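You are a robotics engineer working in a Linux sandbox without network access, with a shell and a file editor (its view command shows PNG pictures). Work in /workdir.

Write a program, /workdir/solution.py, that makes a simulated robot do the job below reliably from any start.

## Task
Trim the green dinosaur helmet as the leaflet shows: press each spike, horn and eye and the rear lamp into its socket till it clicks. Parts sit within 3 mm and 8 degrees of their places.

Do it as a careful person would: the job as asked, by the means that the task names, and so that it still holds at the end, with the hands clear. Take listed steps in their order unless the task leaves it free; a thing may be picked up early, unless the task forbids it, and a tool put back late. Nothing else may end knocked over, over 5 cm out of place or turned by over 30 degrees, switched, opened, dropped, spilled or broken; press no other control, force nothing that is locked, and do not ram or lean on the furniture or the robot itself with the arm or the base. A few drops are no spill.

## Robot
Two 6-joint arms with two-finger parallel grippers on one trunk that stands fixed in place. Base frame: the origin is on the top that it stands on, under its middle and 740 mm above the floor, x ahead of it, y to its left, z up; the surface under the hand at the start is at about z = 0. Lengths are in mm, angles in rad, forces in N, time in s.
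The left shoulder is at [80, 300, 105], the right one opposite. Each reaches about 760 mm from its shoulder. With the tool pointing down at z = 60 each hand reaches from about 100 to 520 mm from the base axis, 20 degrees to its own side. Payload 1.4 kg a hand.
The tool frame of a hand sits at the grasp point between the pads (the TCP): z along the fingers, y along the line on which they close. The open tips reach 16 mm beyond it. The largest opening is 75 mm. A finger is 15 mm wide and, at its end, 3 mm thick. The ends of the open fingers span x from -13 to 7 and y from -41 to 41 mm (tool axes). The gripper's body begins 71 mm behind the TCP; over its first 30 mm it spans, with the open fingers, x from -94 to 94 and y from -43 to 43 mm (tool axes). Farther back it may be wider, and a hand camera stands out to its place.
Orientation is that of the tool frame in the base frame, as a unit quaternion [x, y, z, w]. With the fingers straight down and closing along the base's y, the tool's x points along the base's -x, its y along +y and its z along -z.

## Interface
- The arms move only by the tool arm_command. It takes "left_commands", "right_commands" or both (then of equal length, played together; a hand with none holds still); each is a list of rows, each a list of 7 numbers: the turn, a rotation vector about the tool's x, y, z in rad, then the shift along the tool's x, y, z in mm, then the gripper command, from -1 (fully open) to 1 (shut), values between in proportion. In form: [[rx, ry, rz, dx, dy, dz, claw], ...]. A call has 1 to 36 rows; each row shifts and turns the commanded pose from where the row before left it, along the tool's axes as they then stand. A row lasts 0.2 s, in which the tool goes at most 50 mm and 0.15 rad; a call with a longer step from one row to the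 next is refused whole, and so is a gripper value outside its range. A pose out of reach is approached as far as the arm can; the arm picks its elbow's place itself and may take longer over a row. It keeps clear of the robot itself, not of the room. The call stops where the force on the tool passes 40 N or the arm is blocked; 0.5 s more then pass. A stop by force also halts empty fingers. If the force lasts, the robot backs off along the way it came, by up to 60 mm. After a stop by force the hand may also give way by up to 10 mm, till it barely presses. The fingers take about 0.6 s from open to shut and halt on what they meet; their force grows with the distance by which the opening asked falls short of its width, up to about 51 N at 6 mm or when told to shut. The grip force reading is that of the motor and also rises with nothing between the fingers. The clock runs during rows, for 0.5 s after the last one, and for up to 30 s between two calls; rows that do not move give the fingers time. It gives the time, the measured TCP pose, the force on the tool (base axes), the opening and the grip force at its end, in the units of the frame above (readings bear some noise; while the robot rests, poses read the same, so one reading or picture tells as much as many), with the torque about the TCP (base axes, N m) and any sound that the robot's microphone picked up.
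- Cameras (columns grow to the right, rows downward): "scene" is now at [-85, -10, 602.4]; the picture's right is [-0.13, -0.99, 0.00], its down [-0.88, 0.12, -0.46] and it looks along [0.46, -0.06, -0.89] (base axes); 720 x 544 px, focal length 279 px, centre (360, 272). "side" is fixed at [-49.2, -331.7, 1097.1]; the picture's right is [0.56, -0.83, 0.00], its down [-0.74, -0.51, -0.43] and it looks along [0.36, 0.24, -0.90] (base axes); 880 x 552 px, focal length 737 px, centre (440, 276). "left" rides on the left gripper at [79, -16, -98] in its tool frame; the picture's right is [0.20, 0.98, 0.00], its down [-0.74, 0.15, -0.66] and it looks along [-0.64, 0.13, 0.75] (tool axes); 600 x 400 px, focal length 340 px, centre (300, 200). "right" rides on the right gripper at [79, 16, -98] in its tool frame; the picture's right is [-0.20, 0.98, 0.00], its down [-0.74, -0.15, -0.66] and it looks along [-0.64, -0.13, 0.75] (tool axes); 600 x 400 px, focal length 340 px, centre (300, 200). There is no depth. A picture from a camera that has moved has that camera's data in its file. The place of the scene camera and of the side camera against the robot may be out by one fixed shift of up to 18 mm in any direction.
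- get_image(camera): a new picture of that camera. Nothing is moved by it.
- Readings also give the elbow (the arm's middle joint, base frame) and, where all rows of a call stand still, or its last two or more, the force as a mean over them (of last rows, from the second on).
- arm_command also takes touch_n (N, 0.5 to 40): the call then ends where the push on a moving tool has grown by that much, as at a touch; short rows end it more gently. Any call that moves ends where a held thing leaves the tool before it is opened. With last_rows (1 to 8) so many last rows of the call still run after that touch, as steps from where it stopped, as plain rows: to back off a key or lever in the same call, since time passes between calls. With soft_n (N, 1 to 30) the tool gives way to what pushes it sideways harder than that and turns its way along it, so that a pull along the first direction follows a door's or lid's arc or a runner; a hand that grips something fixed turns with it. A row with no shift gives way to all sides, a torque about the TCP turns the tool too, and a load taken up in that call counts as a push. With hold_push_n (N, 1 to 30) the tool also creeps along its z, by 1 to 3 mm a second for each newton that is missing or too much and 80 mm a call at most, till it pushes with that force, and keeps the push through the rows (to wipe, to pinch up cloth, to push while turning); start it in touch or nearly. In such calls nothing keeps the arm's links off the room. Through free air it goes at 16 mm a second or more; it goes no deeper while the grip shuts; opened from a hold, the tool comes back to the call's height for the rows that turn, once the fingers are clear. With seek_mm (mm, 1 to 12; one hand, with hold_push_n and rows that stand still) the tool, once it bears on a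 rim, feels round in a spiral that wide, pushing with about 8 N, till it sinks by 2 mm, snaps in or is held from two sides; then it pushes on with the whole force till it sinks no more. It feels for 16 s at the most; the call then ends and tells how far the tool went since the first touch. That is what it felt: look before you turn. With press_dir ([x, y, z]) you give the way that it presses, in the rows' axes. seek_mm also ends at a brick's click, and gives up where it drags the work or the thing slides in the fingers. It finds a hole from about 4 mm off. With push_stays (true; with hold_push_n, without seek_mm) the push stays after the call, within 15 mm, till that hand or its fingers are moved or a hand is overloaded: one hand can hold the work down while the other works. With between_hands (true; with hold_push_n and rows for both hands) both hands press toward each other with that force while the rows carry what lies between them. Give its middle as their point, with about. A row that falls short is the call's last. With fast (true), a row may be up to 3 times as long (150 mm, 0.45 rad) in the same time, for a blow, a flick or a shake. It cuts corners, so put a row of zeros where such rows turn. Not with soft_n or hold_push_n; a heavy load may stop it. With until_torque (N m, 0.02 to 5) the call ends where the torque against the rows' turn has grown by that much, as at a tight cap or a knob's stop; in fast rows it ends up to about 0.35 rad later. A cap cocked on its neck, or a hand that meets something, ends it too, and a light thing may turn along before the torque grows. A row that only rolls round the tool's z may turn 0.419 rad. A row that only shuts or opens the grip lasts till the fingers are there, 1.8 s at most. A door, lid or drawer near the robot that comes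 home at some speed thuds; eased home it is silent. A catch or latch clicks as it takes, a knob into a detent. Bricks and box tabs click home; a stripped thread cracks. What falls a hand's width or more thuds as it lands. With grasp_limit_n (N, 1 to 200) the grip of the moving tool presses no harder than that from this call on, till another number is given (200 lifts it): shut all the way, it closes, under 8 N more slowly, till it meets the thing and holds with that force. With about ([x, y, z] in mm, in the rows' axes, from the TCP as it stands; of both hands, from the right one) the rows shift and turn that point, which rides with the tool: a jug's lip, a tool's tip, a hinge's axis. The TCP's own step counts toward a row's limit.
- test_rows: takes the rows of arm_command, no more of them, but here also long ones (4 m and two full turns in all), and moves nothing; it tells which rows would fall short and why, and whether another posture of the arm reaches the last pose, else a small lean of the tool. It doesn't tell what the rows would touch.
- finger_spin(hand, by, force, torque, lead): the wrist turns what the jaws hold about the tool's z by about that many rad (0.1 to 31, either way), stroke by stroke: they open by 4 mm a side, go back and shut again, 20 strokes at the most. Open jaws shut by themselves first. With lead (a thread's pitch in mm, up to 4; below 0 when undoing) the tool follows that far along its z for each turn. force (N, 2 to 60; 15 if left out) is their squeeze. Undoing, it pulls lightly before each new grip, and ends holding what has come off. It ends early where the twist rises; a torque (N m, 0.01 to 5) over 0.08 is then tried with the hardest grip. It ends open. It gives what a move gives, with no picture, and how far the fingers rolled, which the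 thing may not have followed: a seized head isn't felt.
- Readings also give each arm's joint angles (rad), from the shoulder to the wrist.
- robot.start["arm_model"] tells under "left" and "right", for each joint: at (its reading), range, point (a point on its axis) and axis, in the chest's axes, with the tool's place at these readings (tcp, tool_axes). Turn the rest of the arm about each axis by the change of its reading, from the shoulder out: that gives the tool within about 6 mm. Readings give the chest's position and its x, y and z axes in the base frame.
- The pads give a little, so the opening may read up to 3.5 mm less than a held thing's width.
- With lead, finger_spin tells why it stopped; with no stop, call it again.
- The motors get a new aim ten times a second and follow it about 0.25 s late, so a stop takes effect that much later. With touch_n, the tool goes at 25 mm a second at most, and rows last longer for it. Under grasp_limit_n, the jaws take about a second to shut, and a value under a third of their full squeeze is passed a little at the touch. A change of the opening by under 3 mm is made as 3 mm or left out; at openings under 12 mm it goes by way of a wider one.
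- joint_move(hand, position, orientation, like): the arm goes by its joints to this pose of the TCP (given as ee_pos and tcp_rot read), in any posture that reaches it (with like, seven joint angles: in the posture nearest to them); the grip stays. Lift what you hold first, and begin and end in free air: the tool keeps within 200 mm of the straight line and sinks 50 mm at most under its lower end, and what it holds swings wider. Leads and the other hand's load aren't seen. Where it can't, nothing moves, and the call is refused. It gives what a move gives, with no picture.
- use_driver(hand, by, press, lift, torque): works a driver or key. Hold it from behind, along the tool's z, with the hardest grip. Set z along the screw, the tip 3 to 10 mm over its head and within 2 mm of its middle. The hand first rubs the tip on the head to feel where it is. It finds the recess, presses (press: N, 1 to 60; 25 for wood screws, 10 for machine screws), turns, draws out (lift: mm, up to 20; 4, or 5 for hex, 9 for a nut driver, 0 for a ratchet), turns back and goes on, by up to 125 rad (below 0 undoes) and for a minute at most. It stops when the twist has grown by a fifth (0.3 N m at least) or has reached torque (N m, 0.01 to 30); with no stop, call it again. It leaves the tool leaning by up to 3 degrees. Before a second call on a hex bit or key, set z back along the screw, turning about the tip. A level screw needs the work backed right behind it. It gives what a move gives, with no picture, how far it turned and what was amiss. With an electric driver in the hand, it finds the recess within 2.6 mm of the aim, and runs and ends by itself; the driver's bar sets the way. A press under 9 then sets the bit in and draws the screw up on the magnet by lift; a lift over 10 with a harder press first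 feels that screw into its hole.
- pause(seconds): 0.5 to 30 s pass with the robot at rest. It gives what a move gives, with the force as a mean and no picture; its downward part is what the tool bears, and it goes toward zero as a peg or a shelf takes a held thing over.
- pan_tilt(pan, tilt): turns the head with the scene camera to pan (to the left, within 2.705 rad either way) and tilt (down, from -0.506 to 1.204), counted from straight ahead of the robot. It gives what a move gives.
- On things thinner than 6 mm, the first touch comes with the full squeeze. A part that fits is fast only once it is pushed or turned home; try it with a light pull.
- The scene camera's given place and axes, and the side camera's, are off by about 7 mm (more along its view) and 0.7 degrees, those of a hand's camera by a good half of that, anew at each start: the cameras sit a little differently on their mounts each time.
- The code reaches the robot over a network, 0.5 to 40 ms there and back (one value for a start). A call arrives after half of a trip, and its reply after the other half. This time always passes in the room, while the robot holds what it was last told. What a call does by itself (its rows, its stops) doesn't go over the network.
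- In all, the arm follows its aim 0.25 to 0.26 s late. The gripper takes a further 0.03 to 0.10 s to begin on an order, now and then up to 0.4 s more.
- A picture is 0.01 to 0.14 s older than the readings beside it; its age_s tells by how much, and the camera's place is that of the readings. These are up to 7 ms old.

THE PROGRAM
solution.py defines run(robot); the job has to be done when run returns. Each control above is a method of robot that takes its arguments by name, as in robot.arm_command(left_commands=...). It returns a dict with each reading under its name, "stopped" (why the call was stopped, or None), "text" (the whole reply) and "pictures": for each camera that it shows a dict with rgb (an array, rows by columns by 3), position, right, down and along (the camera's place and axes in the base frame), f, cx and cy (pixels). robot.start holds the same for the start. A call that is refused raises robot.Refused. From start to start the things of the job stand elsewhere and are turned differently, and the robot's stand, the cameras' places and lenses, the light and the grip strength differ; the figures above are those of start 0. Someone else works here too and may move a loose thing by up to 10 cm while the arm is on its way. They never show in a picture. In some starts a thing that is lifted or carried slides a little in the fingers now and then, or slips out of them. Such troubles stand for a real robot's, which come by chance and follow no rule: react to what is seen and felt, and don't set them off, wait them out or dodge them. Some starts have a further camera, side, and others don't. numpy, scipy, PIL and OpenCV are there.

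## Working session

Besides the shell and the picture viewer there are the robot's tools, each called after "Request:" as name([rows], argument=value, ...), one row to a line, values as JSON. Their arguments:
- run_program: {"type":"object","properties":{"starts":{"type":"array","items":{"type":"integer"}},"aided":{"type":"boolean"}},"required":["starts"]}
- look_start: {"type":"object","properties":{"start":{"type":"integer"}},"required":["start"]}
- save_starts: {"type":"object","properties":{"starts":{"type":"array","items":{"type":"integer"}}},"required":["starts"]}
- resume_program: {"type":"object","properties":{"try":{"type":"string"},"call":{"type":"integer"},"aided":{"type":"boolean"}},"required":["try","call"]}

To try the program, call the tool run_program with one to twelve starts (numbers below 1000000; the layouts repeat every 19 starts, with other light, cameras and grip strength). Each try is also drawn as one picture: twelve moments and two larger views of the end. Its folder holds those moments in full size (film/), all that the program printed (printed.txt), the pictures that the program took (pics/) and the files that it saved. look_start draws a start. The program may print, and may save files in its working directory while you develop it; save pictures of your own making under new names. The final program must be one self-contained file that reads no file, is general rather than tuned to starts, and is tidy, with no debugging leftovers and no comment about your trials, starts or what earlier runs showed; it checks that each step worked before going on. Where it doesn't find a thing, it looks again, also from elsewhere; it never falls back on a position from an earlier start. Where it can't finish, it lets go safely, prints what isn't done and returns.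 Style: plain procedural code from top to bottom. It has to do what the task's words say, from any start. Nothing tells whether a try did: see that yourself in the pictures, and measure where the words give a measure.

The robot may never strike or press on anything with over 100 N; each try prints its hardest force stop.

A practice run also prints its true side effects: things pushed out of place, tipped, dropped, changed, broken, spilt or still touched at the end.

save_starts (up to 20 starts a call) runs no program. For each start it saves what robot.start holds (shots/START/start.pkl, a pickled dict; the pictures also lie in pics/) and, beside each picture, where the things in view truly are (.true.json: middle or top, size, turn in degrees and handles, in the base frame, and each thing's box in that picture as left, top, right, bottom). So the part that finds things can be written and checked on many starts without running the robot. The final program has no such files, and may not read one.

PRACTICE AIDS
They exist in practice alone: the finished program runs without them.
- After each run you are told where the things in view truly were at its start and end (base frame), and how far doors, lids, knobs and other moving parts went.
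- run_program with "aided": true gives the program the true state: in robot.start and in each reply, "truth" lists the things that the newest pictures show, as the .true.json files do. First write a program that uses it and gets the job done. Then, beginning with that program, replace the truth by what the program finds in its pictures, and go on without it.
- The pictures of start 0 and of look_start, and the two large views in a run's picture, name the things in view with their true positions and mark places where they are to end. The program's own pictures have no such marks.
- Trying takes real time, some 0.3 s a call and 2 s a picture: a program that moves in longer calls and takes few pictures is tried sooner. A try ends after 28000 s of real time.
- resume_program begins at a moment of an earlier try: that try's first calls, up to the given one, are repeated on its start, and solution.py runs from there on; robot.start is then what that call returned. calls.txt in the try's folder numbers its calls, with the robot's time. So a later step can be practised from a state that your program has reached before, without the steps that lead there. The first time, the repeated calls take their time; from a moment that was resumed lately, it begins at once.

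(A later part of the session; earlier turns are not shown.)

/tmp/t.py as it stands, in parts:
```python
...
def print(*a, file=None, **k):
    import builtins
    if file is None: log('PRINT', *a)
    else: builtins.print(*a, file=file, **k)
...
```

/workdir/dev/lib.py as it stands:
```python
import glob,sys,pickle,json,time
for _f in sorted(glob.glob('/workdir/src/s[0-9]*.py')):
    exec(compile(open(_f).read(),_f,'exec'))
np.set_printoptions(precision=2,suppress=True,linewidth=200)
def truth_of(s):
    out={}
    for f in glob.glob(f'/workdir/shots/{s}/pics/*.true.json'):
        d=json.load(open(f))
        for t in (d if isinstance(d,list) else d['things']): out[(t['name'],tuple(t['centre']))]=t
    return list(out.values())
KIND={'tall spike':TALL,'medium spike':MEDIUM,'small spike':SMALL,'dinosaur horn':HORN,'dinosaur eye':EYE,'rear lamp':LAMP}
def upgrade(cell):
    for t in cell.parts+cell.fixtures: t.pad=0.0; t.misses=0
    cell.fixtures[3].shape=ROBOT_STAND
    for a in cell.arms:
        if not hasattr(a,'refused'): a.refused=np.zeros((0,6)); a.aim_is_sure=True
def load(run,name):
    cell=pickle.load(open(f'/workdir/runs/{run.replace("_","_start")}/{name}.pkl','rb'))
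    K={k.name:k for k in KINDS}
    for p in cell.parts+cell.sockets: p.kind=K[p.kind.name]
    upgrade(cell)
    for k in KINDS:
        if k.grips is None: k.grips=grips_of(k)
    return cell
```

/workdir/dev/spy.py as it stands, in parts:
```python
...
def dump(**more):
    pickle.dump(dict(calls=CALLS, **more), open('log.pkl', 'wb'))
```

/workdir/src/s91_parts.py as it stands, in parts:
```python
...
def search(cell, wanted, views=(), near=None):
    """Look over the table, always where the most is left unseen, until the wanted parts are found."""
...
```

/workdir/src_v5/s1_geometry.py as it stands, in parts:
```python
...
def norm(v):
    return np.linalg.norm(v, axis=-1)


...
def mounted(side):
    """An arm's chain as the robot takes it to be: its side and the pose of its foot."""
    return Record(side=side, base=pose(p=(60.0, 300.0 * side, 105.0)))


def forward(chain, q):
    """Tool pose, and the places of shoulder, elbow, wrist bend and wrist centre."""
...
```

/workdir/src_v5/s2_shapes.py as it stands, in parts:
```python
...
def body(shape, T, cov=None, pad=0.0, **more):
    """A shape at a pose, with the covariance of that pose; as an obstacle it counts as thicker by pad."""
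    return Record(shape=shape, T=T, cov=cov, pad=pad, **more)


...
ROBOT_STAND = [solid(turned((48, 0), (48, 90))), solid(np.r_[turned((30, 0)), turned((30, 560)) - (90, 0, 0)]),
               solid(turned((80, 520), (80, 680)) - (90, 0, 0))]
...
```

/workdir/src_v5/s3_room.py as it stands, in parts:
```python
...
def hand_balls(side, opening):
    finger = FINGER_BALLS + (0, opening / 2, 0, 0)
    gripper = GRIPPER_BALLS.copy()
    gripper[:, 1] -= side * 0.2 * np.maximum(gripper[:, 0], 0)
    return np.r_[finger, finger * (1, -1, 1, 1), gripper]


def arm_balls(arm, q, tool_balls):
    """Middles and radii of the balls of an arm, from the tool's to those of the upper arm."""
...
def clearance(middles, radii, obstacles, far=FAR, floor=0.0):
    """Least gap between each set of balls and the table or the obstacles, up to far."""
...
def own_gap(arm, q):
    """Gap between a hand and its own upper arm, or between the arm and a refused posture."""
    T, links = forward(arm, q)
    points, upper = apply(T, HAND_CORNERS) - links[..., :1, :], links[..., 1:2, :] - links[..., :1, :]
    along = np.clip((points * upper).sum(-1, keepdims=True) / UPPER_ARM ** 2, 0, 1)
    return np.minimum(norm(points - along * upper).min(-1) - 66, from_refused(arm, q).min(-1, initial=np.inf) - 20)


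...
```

```bash
cd /workdir/dev; cat > k3.py <<'E'
from lib import *
import re,collections
D=pickle.load(open('/workdir/runs/027_start1/reach.pkl','rb'))
def seg(P,A,B):
    t=np.clip(((P-A)*(B-A)).sum(-1)/((B-A)**2).sum(-1),0,1)[...,None]; return norm(P-A-t*(B-A))
out=collections.defaultdict(list)
for label,side,path,text,rq in D:
    m=re.search(r'short: row (\d+)',text); ch=mounted(side); n=int(m[1])-1 if m else len(path)
    why='other' if 'other arm' in text else 'body' if m else 'ok'
    if m and n<22 and why=='body': continue
    Q=path[max(min(n-1,22),0):n+1]
    mid,rad=arm_balls(ch,Q,hand_balls(side,75.)); l=forward(mounted(-1.),rq)[1]
    f=dict(stand=clearance(mid,rad,[body([ROBOT_STAND[i] for i in (4,6)],np.eye(4))],99,-900),
           plate=clearance(mid,rad,[body([ROBOT_STAND[i] for i in (3,5)],np.eye(4))],99,-900),
           trunk=clearance(mid,rad,[body(ROBOT_STAND[:3],np.eye(4))],99,-900),
           own=own_gap(Record(side=side,base=ch.base,refused=np.zeros((0,6))),Q),
           upper=(seg(mid,l[0],l[1])-rad).min(-1) if side>0 else np.full(len(Q),999.))
    if m: out[side,why].append([v[-1] for v in f.values()])
    out[side,'ok']+=list(np.array(list(f.values())).T[:len(Q)-bool(m)])
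for k,v in out.items():
    v=np.array(v); print(k,len(v))
    for j,nm in enumerate(f): print('   ',nm,np.percentile(v[:,j],[0,2,10,25,50,75,90,100]).round(0))
pickle.dump(dict(out),open('/tmp/k3.pkl','wb'))
for side in (1.,-1.):
    ok,no=np.array(out[side,'ok']),np.array(out[side,'body'])
    print(side,'body refusals with stand>10,plate>5,own>0:'); print(no[(no[:,0]>10)&(no[:,1]>5)&(no[:,3]>0)].round(0)[:25].T)
E
python k3.py
```

```text
(1.0, 'ok') 5006
    stand [-10.  -4.  10.  27.  50.  58.  67.  77.]
    plate [ 0. 18. 34. 52. 77. 99. 99. 99.]
    trunk [-11.   8.  28.  51.  80.  99.  99.  99.]
    own [102. 145. 184. 213. 244. 272. 295. 351.]
    upper [ 33.  48.  63.  81. 103. 128. 148. 196.]
(1.0, 'other') 49
    stand [-8. -8. -6. -1. 11. 56. 58. 62.]
    plate [27. 33. 41. 48. 99. 99. 99. 99.]
    trunk [13. 16. 25. 35. 64. 82. 99. 99.]
    own [105. 109. 152. 187. 226. 273. 308. 352.]
    upper [38. 39. 45. 50. 56. 65. 79. 88.]
(1.0, 'body') 123
    stand [-10.  -8.  -5.   4.  16.  26.  41.  74.]
    plate [-1.  6. 11. 19. 29. 34. 37. 42.]
    trunk [-12.  -1.   8.  25.  47.  70.  88.  99.]
    own [176. 188. 205. 232. 262. 283. 301. 317.]
    upper [ 43.  49.  62.  69.  84.  97. 108. 161.]
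(-1.0, 'ok') 2884
    stand [-12.   1.  12.  23.  37.  54.  68.  77.]
    plate [-1. 23. 43. 66. 91. 99. 99. 99.]
    trunk [-11.  38.  65.  99.  99.  99.  99.  99.]
    own [-20.  -7.   3.  13.  28.  43.  57.  88.]
    upper [999. 999. 999. 999. 999. 999. 999. 999.]
(-1.0, 'body') 94
    stand [-10. -10.  -7.  -1.   8.  22.  31.  47.]
    plate [ 4.  6. 15. 25. 42. 70. 87. 97.]
    trunk [-11.  25.  45.  65.  99.  99.  99.  99.]
    own [-22. -21. -15. -10.  -1.  14.  22.  46.]
    upper [999. 999. 999. 999. 999. 999. 999. 999.]
1.0 body refusals with stand>10,plate>5,own>0:
[[ 13.  44.  26.  25.  27.  49.  11.  23.  31.  18.  20.  32.  34.  48.  20.  32.  15.  36.  45.  27.  22.  13.  39.  11.  24.]
 [ 40.  16.  24.  33.  19.  30.  34.  42.  22.  32.  24.  18.  25.   6.  40.  35.  19.  10.  31.  40.  31.  23.  35.  37.  38.]
 [ 47.  72.  99.  72.  99.  57.  94.  72.   4.  54.  58.  35.  49.  35.  83.  91.  48.  52.   5.  12.  66.  99.  23.  74.  45.]
 [251. 293. 284. 226. 263. 249. 317. 260. 281. 273. 210. 283. 300. 289. 244. 270. 262. 267. 250. 274. 288. 247. 239. 208. 230.]
 [ 69. 103.  84.  84. 100. 117.  63.  72.  99.  76.  73.  91. 100. 109.  78.  91.  68.  98. 107.  74.  91.  43.  99.  51.  79.]]
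-1.0 body refusals with stand>10,plate>5,own>0:
[[ 19.  28.  17.  24.  18.  15.  47.  44.  35.  45.  40.  27.  38.  20.  28.  31.  14.  41.  23.  44.  21.  24.  27.  21.  28.]
 [ 29.  21.  23.  16.  27.  17.  15.  19.   9.  18.  12.  35.  20.   6.   5.  28.   9.  33.  21.  26.  25.  34.  12.  30.  20.]
 [ 69.  85.  99.  99.  99.  99.  38.  22.  69.  58.  39.  99.  46.  54.  69.  84.  99.  48.  48. -11.  56.  99.  41.  99.  69.]
 [ 11.  14.  11.  16.  16.   6.  23.  37.  21.  25.  17.  21.  16.   8.   5.  11.  12.  31.  18.  46.   7.  14.  24.  10.   9.]
 [999. 999. 999. 999. 999. 999. 999. 999. 999. 999. 999. 999. 999. 999. 999. 999. 999. 999. 999. 999. 999. 999. 999. 999. 999.]]
```

```bash
cd /workdir; wc -l src/*.py; cat src/s92_handle.py src/s93_job.py
```

```text
   166 src/s1_geometry.py
   190 src/s2_shapes.py
   134 src/s3_room.py
   299 src/s4_motion.py
   196 src/s5_plan.py
   117 src/s6_views.py
   163 src/s7_match.py
    57 src/s8_calibrate.py
   197 src/s90_fixtures.py
   222 src/s91_parts.py
   356 src/s92_handle.py
   117 src/s93_job.py
  2214 total


# ---------------------------------------------------------------- picking up
# arm.in_hand is the held part's pose in the tool's frame as last seen; arm.gripped is what it was when the fingers shut.

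HELD_SPREAD = spread((0.015, 0.05, 0.015), (1.6, 0.3, 1.6))


def glide(cell, arm, goal, pace=6.0, free=True):
    """Move straight to a tool pose that is near."""
    T = tool_pose(arm)
    path = joints_for(arm, nudged(T, np.linspace(0, 1, 9)[1:, None] * step_between(T, goal)))
    if np.isnan(path).any():
        raise Setback('a pose is out of reach')
    follow(cell, arm, path, pace, free)


def settle(cell, arm, goal):
    """Glide to a pose and make up for the joints that stuck; gives what is left to go."""
    for _ in range(4):
        glide(cell, arm, goal)
        miss = norm(step_between(tool_pose(arm), goal)[3:])
        if miss < 1.1:
            break
    return miss


def anchor(cell, arm, view, thing, least_score):
    """Fit a thing in a close view and shift the arm's foot so that the hand stands to it as it is seen to.

    Gives whether the thing was there, or None where the view can't tell.
    """
    before, found = view.C, fit(view, thing, cell.random, 700)
    if found.count < 25:
        return None
    if found.score > least_score:
        adopt(view, thing, found)
        correction = view.C @ inv(before)
        arm.base, view.hand.T = correction @ arm.base, correction @ view.hand.T
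    return bool(found.score > least_score)


def close_look(cell, arm, fixtures, doubt=1.0):
    """A view that is placed by those of the fixtures that it shows. The helmet may have turned between its posts."""
    view = look(cell, arm)
    view.cov, view.placed, view.shaded = view.cov + doubt ** 2 * spread(0.008, 2.0), False, True
    for thing in fixtures:
        known = body(thing.shape, thing.T, spread(0.001, 0.3), stands_for=thing)
        if thing is cell.helmet:
            known.trim = [part for part in cell.parts if part.socket is not None]
            swing = lever(view.C[:3, 3] - thing.T[:3, 3])[:, 2] * 0.012
            view.cov = view.cov + np.outer(swing, swing)
        view.placed |= bool(anchor(cell, arm, view, known, 0.33 if len(fixtures) == 1 else 0.45))
    return view


def between_pads(arm, in_hand):
    """The nearest pose in the hand that the pads allow: they square a part up, but it may slide along them."""
    planned = inv(arm.held.kind.grips.T[arm.grip])
    return nudged(planned, step_between(planned, in_hand) * (0, 1, 0, 1, 0, 1))


def holds_well(arm):
    return -4.5 < arm.opening - arm.held.kind.grips.width[arm.grip] < 2.0


def see_held(cell, arm, view):
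    """Measure how the part sits in the hand; if it is not about where it was gripped, it has slid."""
    if not holds_well(arm):
        raise Setback(f'the {arm.held.kind.name} has slipped')
    part, turn = arm.held, block_diag(*[view.hand.T[:3, :3]] * 2)
    own, fits = Record(**{**vars(view), 'cov': spread(0.002, 0.4), 'shaded': True}), []
    for doubt in (1.0, 2.5, 5.0):
        cov = spread((1, doubt, 1), (doubt, 1, doubt)) @ HELD_SPREAD
        part.T, part.cov = view.hand.T @ arm.gripped, turn @ cov @ turn.T
        fits.append(fit(own, part, cell.random, int(500 * doubt)))
        if fits[-1].score > 0.62 or fits[-1].count < 15:
            break
    best = int(np.argmax([found.score - 0.11 * k for k, found in enumerate(fits)]))
    arm.sees_held = fits[best].score > 0.42 + 0.07 * best
    if arm.sees_held:
        arm.in_hand = inv(view.hand.T) @ fits[best].T
        arm.gripped = between_pads(arm, arm.in_hand) if best else arm.gripped
    part.T = view.hand.T @ arm.in_hand


def widest_opening(cell, arm, part, tool, width):
    """As much room for the part as its neighbours leave."""
    q, obstacles = joints_for(arm, tool), surroundings(cell, part)
    for gap, need in ((8.0, 2.0), (6.5, 2.0), (5.0, 2.0), (FINGER_GAP, -1.5)):
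        if clearance(*arm_balls(arm, q, grip_balls(arm, width, gap)), obstacles, floor=-FAR) > need:
            return width + 2 * gap
    return width + 5.0


def confirm_place(cell, arm, part, least_score):
    if anchor(cell, arm, close_look(cell, arm, cell.trays), part, least_score) is False:
        raise Setback(f'the {part.kind.name} is not where it was')


def pick(cell, plan):
    arm, part, grips = plan.arm, plan.part, plan.part.kind.grips
    part.T, grip, width = plan.start, grips.T[plan.grip], grips.width[plan.grip]
    park(cell, other_arm(cell, arm))
    opening = widest_opening(cell, arm, part, part.T @ grip, width)
    above = way_out(arm, part.T @ grip, EZ, hand_balls(arm.side, opening), obstacles_for(cell, arm))
    height = np.clip(4.0 * (len(above) - 1), HOVER, 48.0)
    travel(cell, arm, shifted(part.T @ grip, height * EZ), opening=opening, onward=height)
    part.cov, part.checked = spread((0.025, 0.025, 0.06), (2.5, 2.5, 0.7)), False
    confirm_place(cell, arm, part, 0.45)
    glide(cell, arm, shifted(part.T @ grip, 13.0 * EZ))
    confirm_place(cell, arm, part, 0.42)
    if settle(cell, arm, part.T @ grip) > 4.5:
        raise Setback(f'the fingers do not get down beside the {part.kind.name}')
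    in_hand = inv(tool_pose(arm)) @ part.T
    arm.held, arm.grip, arm.failures = part, plan.grip, 0
    arm.gripped = arm.in_hand = between_pads(arm, in_hand)
    set_opening(cell, arm, 0.0)
    if not holds_well(arm):
        set_opening(cell, arm, opening)
        arm.held = None
        raise Setback(f'the {part.kind.name} was not gripped squarely')
    glide(cell, arm, shifted(tool_pose(arm), HOVER * EZ), 8.0)
    see_held(cell, arm, look(cell, arm))


def plan_shove(cell, part, length):
    """An arm, its tool pose with the fingertips behind the part, and the level way toward more room."""
    points, count = apply(part.T, part.kind.probes), 3000
    middle = np.r_[points.mean(0)[:2], points[:, 2].min() + max(0.5 * np.ptp(points[:, 2]), 6.0)]
    ways = rot(EZ, cell.random.uniform(0, 2 * np.pi, count))[:, 0]
    leans = cell.random.normal(0, 0.35, (count, 3)) * (1, 1, 0)
    R = rot(leans) @ rot(EZ, cell.random.uniform(0, 2 * np.pi, count)) @ DOWN
    reach = (points - middle) @ ways.T
    tools = pose(R, middle + ways * (reach.min(0) - 13)[:, None] - R @ (-1, 0, 15))
    ends = middle * (1, 1, 0) + length * ways
    remote = np.min([norm(ends - arm.base[:3, 3]) for arm in cell.arms], 0)
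    worth = room_at(cell, part, ends) - 0.7 * np.ptp(reach, axis=0) - 0.3 * np.maximum(remote - 480, 0) - 8 * norm(leans)
    for share in (0.2, 0.6, 1.0):
        worth -= 1e3 * (clearance(points + 2 * EZ + share * length * ways[:, None], 0.0, cell.fixtures) < -2)
    obstacles, options = guarded(cell, surroundings(cell, part), 5.0), []
    for arm in cell.arms:
        shifts = [HOVER * EZ + 0 * ways] + [share * (length + 10) * ways for share in (0, 0.3, 0.65, 1)]
        q, balls = np.array([inverse(arm, shifted(tools, shift)) for shift in shifts]), hand_balls(arm.side, 3.0)
        keep = np.flatnonzero((joint_margin(arm, q).min(0) > 0.05) & (worth > -500))
        gap = np.minimum(arm_clearance(arm, q[:, keep], balls, obstacles, 8.0, -4.0).min(0),
                         arm_clearance(arm, q[:2, keep], balls, [part], 8.0, -4.0).min(0))
        worths = worth[keep] + 3 * gap - 6 * posture_cost(arm, q[1, keep])
        options += [(value, arm, k) for value, k in zip(worths[gap > 0], keep[gap > 0])]
    if not options:
        raise Setback(f'no way to grip or to push the {part.kind.name}')
    _, arm, k = max(options, key=lambda option: option[0])
    return arm, inv(part.T) @ tools[k], ways[k]


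def shove(cell, part, length=45.0):
    """Push a part that can't be gripped as it lies toward more room; one that stands on edge falls flat."""
    arm, behind, way = plan_shove(cell, part, length)
    park(cell, other_arm(cell, arm))
    travel(cell, arm, shifted(part.T @ behind, HOVER * EZ), opening=3.0, onward=HOVER)
    part.cov, part.checked = spread((0.025, 0.025, 0.06), (2.5, 2.5, 0.7)), False
    confirm_place(cell, arm, part, 0.35)
    settle(cell, arm, part.T @ behind)
    end, part.T = shifted(part.T @ behind, (length + 10) * way), shifted(part.T, length * way)
    glide(cell, arm, end, 5.0, free=False)
    ease(cell, arm)
    glide(cell, arm, shifted(tool_pose(arm), HOVER * EZ - 6.0 * way))


# ---------------------------------------------------------------- putting in

def peg_end(arm, goal):
    """Where the end of the held part's peg is, in the frame of its goal."""
    return apply(inv(goal) @ tool_pose(arm) @ arm.in_hand, -PEG * EZ)


def tool_for(arm, goal, place):
    """Tool pose that brings the end of the peg to that place in the frame of its goal."""
    return goal @ pose(p=place + PEG * EZ) @ inv(arm.in_hand)


def watch_pose(cell, arm, goal):
    """Tool pose from which the other hand sees the held part over its hole, across the line of sight of its own."""
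    watcher, tool, target = other_arm(cell, arm), tool_for(arm, goal, 3.0 * EZ), goal[:3, 3]
    sight = unit(target - (tool @ camera_mount(arm.side, arm.errors))[:3, 3])
    directions = unit(cell.random.normal(0, 1, (500, 3)) + 0.7 * goal[:3, 2])
    distances = cell.random.uniform(200, 370, 500)
    eyes = target + distances[:, None] * directions
    blockers = surroundings(cell, arm.held) + list(arm_in_sight(arm, joints_for(arm, tool)))
    costs = distances / 250 + 3 * (directions @ sight) ** 2 + 2 * np.maximum(0.4 - directions @ goal[:3, 2], 0)
    for points in (arm.held.kind.probes, grid((-3, 3), (-2, 2), (-PEG, -5))):
        costs += 2 * hidden_share(eyes, apply(tool @ arm.in_hand, points), blockers)
    seated = arm_body(arm, joints_for(arm, tool_for(arm, goal, -PEG * EZ)), 35.0)
    return best_eye(watcher, target, eyes, costs, obstacles_for(cell, watcher) + [seated], 22.0)


def call_watcher(cell, arm, goal):
    """Bring the other hand's camera near; gives whether that could be done."""
    for _ in range(3):
        watch, cost = watch_pose(cell, arm, goal)
        if cost > 7.0:
            break
        try:
            travel(cell, other_arm(cell, arm), watch, opening=75.0)
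            return True
        except Setback as setback:
            print('Looking for another view:', setback)
    return False


def see_peg(cell, arm, holder, watched, doubt=1.0):
    """Measure the held part against its holder; gives whether the other hand's camera could confirm it."""
    view, part = close_look(cell, arm, [holder], doubt), arm.held
    see_held(cell, arm, view)
    second = close_look(cell, other_arm(cell, arm), [holder]) if watched else view
    if not (view.placed or second.placed):
        raise Setback('the hole is not to be seen')
    if second is view or not second.placed:
        return False
    first, depth = part.T, np.r_[0, 0, 0, 4.0 * unit(part.T[:3, 3] - view.C[:3, 3])]
    part.cov = spread(0.025, 0.9 if view.placed and arm.sees_held else 2.5) + np.outer(depth, depth)
    found = fit(second, part, cell.random, 700)
    if found.count < 20 or found.score < 0.5:
        return False
    adopt(second, part, found, camera=False)
    arm.base = shifted(arm.base, part.T[:3, 3] - first[:3, 3])
    arm.in_hand, arm.sees_held = inv(tool_pose(arm)) @ part.T, True
    return True


def see_landing(cell, arm, holder, goal, watched):
    """Where the peg has got to. An arm that presses on something bends, so its readings don't tell."""
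    base = arm.base
    see_peg(cell, arm, holder, watched, doubt=1.8)
    landing, arm.base = peg_end(arm, goal), base
    return landing


def press(cell, arm, up, depth, force):
    """Aim that much deeper against up, and press with that much more force, unless the part has clicked."""
    take_up(cell, arm)
    q = true_joints(arm)
    deeper = np.linalg.solve(jacobian(arm, q), np.r_[0, 0, 0, -depth * up])
    harder = push_angles(arm, q, (tool_pose(arm) @ arm.in_hand)[:3, 3], -force * up)
    try:
        if not cell.clicked:
            send(cell, arm, arm.aim + np.linspace(0, 1, 4)[1:, None] * (deeper + harder))
    except Setback as setback:
        print('While pressing:', setback)


def ease(cell, arm):
    """Stop pressing."""
    if arm.aim is not None:
        send(cell, arm, np.linspace(arm.aim, arm.q + arm.droop, 4)[1:])


def enter(cell, arm, holder, goal):
    """Lower the peg into its hole.

    Pictures leave the peg's place unsure, above all along a single line of sight. The errors are samples of that
    doubt; each landing on the rim tells how high the rim is and where the hole is not.
    """
    see_held(cell, arm, close_look(cell, arm, [holder]))
    watched, up = call_watcher(cell, arm, goal), goal[:3, 2]
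    see_peg(cell, arm, holder, watched)
    glide(cell, arm, tool_for(arm, goal, 7.0 * EZ))
    sight = unit((inv(goal) @ tool_pose(arm) @ camera_mount(arm.side, arm.errors))[:3, 3])
    depth_doubt = 0.7 if see_peg(cell, arm, holder, watched) else 2.2
    errors = cell.random.normal(0, 0.8, (2000, 3)) + depth_doubt * cell.random.standard_t(4, (2000, 1)) * sight
    spots = grid(*[np.arange(-7, 7.1, 0.5)] * 2, (0,))
    hits = np.exp(-0.5 * (norm(spots[:, None, :2] + errors[:, :2]) / 1.2) ** 2)
    chances, drift = np.ones(len(errors)), np.zeros(3)
    for _ in range(10):
        aim, rim = spots[np.argmax(hits @ chances)], -np.average(errors[:, 2], weights=chances)
        settle(cell, arm, tool_for(arm, goal, aim - drift + (rim + 4.0) * EZ))
        glide(cell, arm, tool_for(arm, goal, aim - drift + (rim - 3.5) * EZ), 5.0, free=False)
        for force, inside in ((3.0, 1.7), (5.0, 4.5)):
            press(cell, arm, up, 4.0, force)
            landing = see_landing(cell, arm, holder, goal, watched)
            if landing[2] > rim - inside and not cell.clicked:
                break
        else:
            return
        truly = landing + errors
        chances *= (np.exp(-0.5 * (truly[:, 2] / 0.8) ** 2) + 0.02) * (1 - 0.85 * np.exp(-norm(truly[:, :2]) ** 2 / 2))
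        drift += 0.4 * np.clip(landing - aim, -3, 3) * (1, 1, 0)
        ease(cell, arm)
        glide(cell, arm, tool_for(arm, goal, aim - drift + (landing[2] + 7.0) * EZ))
        see_peg(cell, arm, holder, watched)
    raise Setback('the peg did not find its hole')


def seat(cell, arm, station, goal):
    """Bring the held part home: down onto a tray, or into a socket with more and more force until it clicks."""
    cell.clicked = False
    try:
        enter(cell, arm, station.holder, goal)
        if station.socket is not None:
            for force in (6.0, 4.0, 4.0, 4.0, 4.0):
                press(cell, arm, station.up, 0.3, force)
            if not cell.clicked:
                raise Setback(f'the {arm.held.kind.name} did not click')
    except Setback:
        if not cell.clicked:
            ease(cell, arm)
            raise
    arm.held.socket = station.socket


def let_go(cell, arm):
    """Open the hand and draw it off the part."""
    ease(cell, arm)
    part, tool = arm.held, tool_pose(arm)
    width = max(arm.opening + 1, part.kind.grips.width[arm.grip])
    set_opening(cell, arm, widest_opening(cell, arm, part, tool, width))
    part.T = tool @ arm.in_hand if part.socket is None else seat_of(cell, part.socket)
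    part.cov, part.checked, arm.held = RESTING_SPREAD, False, None
    glide(cell, arm, shifted(tool, HOVER * arm.way_up))


def deliver(cell, plan):
    arm, part, goal, station = plan.arm, plan.part, plan.goal, plan.station
    arm.failures += 1
    park(cell, other_arm(cell, arm))
    travel(cell, arm, shifted(goal, HOVER * station.up) @ inv(arm.in_hand), station.up, onward=HOVER)
    if station.holder is None:
        see_held(cell, arm, close_look(cell, arm, cell.trays + [cell.helmet]))
        glide(cell, arm, shifted(goal, 5.0 * EZ) @ inv(arm.in_hand))
        glide(cell, arm, shifted(goal, -3.0 * EZ) @ inv(arm.in_hand), 3.0, free=False)
        let_go(cell, arm)
    else:
        seat(cell, arm, station, goal)
        let_go(cell, arm)
        part.T, part.checked = goal, True
    park(cell, other_arm(cell, arm))


def set_down(cell, arm):
    """Put what the hand holds on an open spot, however it sits in the fingers; the hand leans, so a blade falls flat."""
    part, balls = arm.held, tool_balls(arm)
    turns = grid(np.arange(12) * np.pi / 6, (0.0,) if part.kind.round else (-0.7, 0.7))
    R = rot(EZ, turns[:, 0]) @ rot(EX, turns[:, 1]) @ DOWN
    heights = 1.0 - (R[:, 2] @ balls[:, :3].T - balls[:, 3]).min(1)
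    tools = pose(R, open_spots(cell, part)[:, None] + heights[:, None] * EZ).reshape(-1, 4, 4)
    park(cell, other_arm(cell, arm))
    q = np.array([inverse(arm, shifted(tools, -back * tools[:, :3, 2])) for back in (0, HOVER)])
    keep = np.flatnonzero(joint_margin(arm, q).min(0) > 0.08)
    if not len(keep):
        raise Setback(f'no spot to put the {part.kind.name} down')
    room = arm_clearance(arm, q[:, keep], balls, obstacles_for(cell, arm), 25.0, -FAR).min(0)
    goal = tools[keep[np.argmax(room - 6 * posture_cost(arm, q[0, keep]))]]
    travel(cell, arm, shifted(goal, -HOVER * goal[:3, 2]), -goal[:3, 2], onward=HOVER)
    glide(cell, arm, goal, 4.0, free=False)
    let_go(cell, arm)
    lose(part)


# ---------------------------------------------------------------- the job

def open_sockets(cell, kind):
    return [socket for socket in cell.sockets
            if socket.kind is kind and not any(part.socket is socket for part in cell.parts)]


def loose_parts(cell, kind=None):
    return [part for part in cell.parts if part.socket is None and kind in (None, part.kind)]


def next_pair(cell, kind):
    """The part to fit next and its socket, from the pairing that is the cheapest in all."""
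    lost = [part for part in lost_parts(cell) if part.last_place is not None or part.kind is kind]
    if lost:
        search(cell, lost, near=lost[0].last_place)
        for part in lost:
            part.last_place = None
    parts, sockets = [part for part in loose_parts(cell, kind) if part.T is not None], open_sockets(cell, kind)
    if not parts:
        raise Setback(f'no loose {kind.name} was found')
    if len(sockets) == 1:
        return parts[0], sockets[0]
    costs = np.array([[getattr(plan_transfer(cell, part, socket), 'cost', 40.0) for socket in sockets] for part in parts])
    p, s = np.unravel_index(np.argmin(1.01 * costs + costs[::-1, ::-1] * (len(parts) - 1)), costs.shape)
    return parts[p], sockets[s]


def move_part(cell, part, socket):
    """Bring a part one station nearer to its socket."""
    if all(arm.held is not part for arm in cell.arms):
        if not part.checked:
            inspect(cell, part)
        plan, part.misses = plan_transfer(cell, part, socket), part.misses + 1
        if plan is None or part.misses % 5 == 0:
            shove(cell, part)
            return
        pick(cell, plan)
        part.misses = 0
    plan = plan_transfer(cell, part, socket)
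    if plan.station is None:
        set_down(cell, plan.arm)
    else:
        deliver(cell, plan)


def free_hands(cell, patience):
    """After a setback: give up a part that is home, gone from the hand, held askew or has failed too often."""
    for arm in cell.arms:
        part = arm.held
        if part is None:
            continue
        if part.socket is not None:
            let_go(cell, arm)
        elif arm.opening < 2.0:
            part.T, arm.held = tool_pose(arm) @ arm.in_hand, None
            lose(part)
        elif not holds_well(arm) or arm.failures >= (patience if arm.sees_held else min(patience, 1)):
            set_down(cell, arm)


def fit_kind(cell, kind):
    """Fit all parts of a kind; gives whether that was done."""
    cell.setbacks, checks, part, socket = 0, 0, None, None
    for arm in cell.arms:
        arm.refused = arm.refused[:0]
    for _ in range(60):
        try:
            free_hands(cell, patience=3)
            if not open_sockets(cell, kind):
                return True
            if checks < cell.setbacks // 3:
                checks += 1
                if not check_helmet(cell):
                    print('The helmet is not to be found upright.')
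                    break
            if part is None or part.socket is not None or part.T is None:
                part, socket = next_pair(cell, kind)
            move_part(cell, part, socket)
        except Setback as setback:
            print('Trying again:', setback)
            cell.setbacks += 1
            if cell.setbacks > 24:
                break
    return not open_sockets(cell, kind)


def finish(cell):
    """Put down what is still held, draw both hands back and tell what isn't done."""
    for _ in range(3):
        try:
            free_hands(cell, patience=0)
            for arm in cell.arms:
                park(cell, arm)
            break
        except Setback as setback:
            print('While drawing back:', setback)
    missing = [socket.kind.name for kind in KINDS for socket in open_sockets(cell, kind)]
    print('Not fitted: ' + ', '.join(missing) if missing else 'All parts have clicked into their sockets.')


def run(robot):
    cell = Record(robot=robot, arms=[new_arm(name, robot.start) for name in SIDES], fixtures=[], clicked=False,
                  setbacks=0, random=np.random.default_rng(0),
                  sockets=[Record(kind=kind, T=T @ pose(p=SEAT * EZ)) for kind, T in STEPS],
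                  parts=[body(kind.shape, None, kind=kind, socket=None, last_place=None, misses=0)
                         for kind, _ in STEPS])
    try:
        survey(cell)
        for kind in KINDS:
            if not fit_kind(cell, kind):
                break
    except Setback as setback:
        print('Stopping:', setback)
    finish(cell)
```

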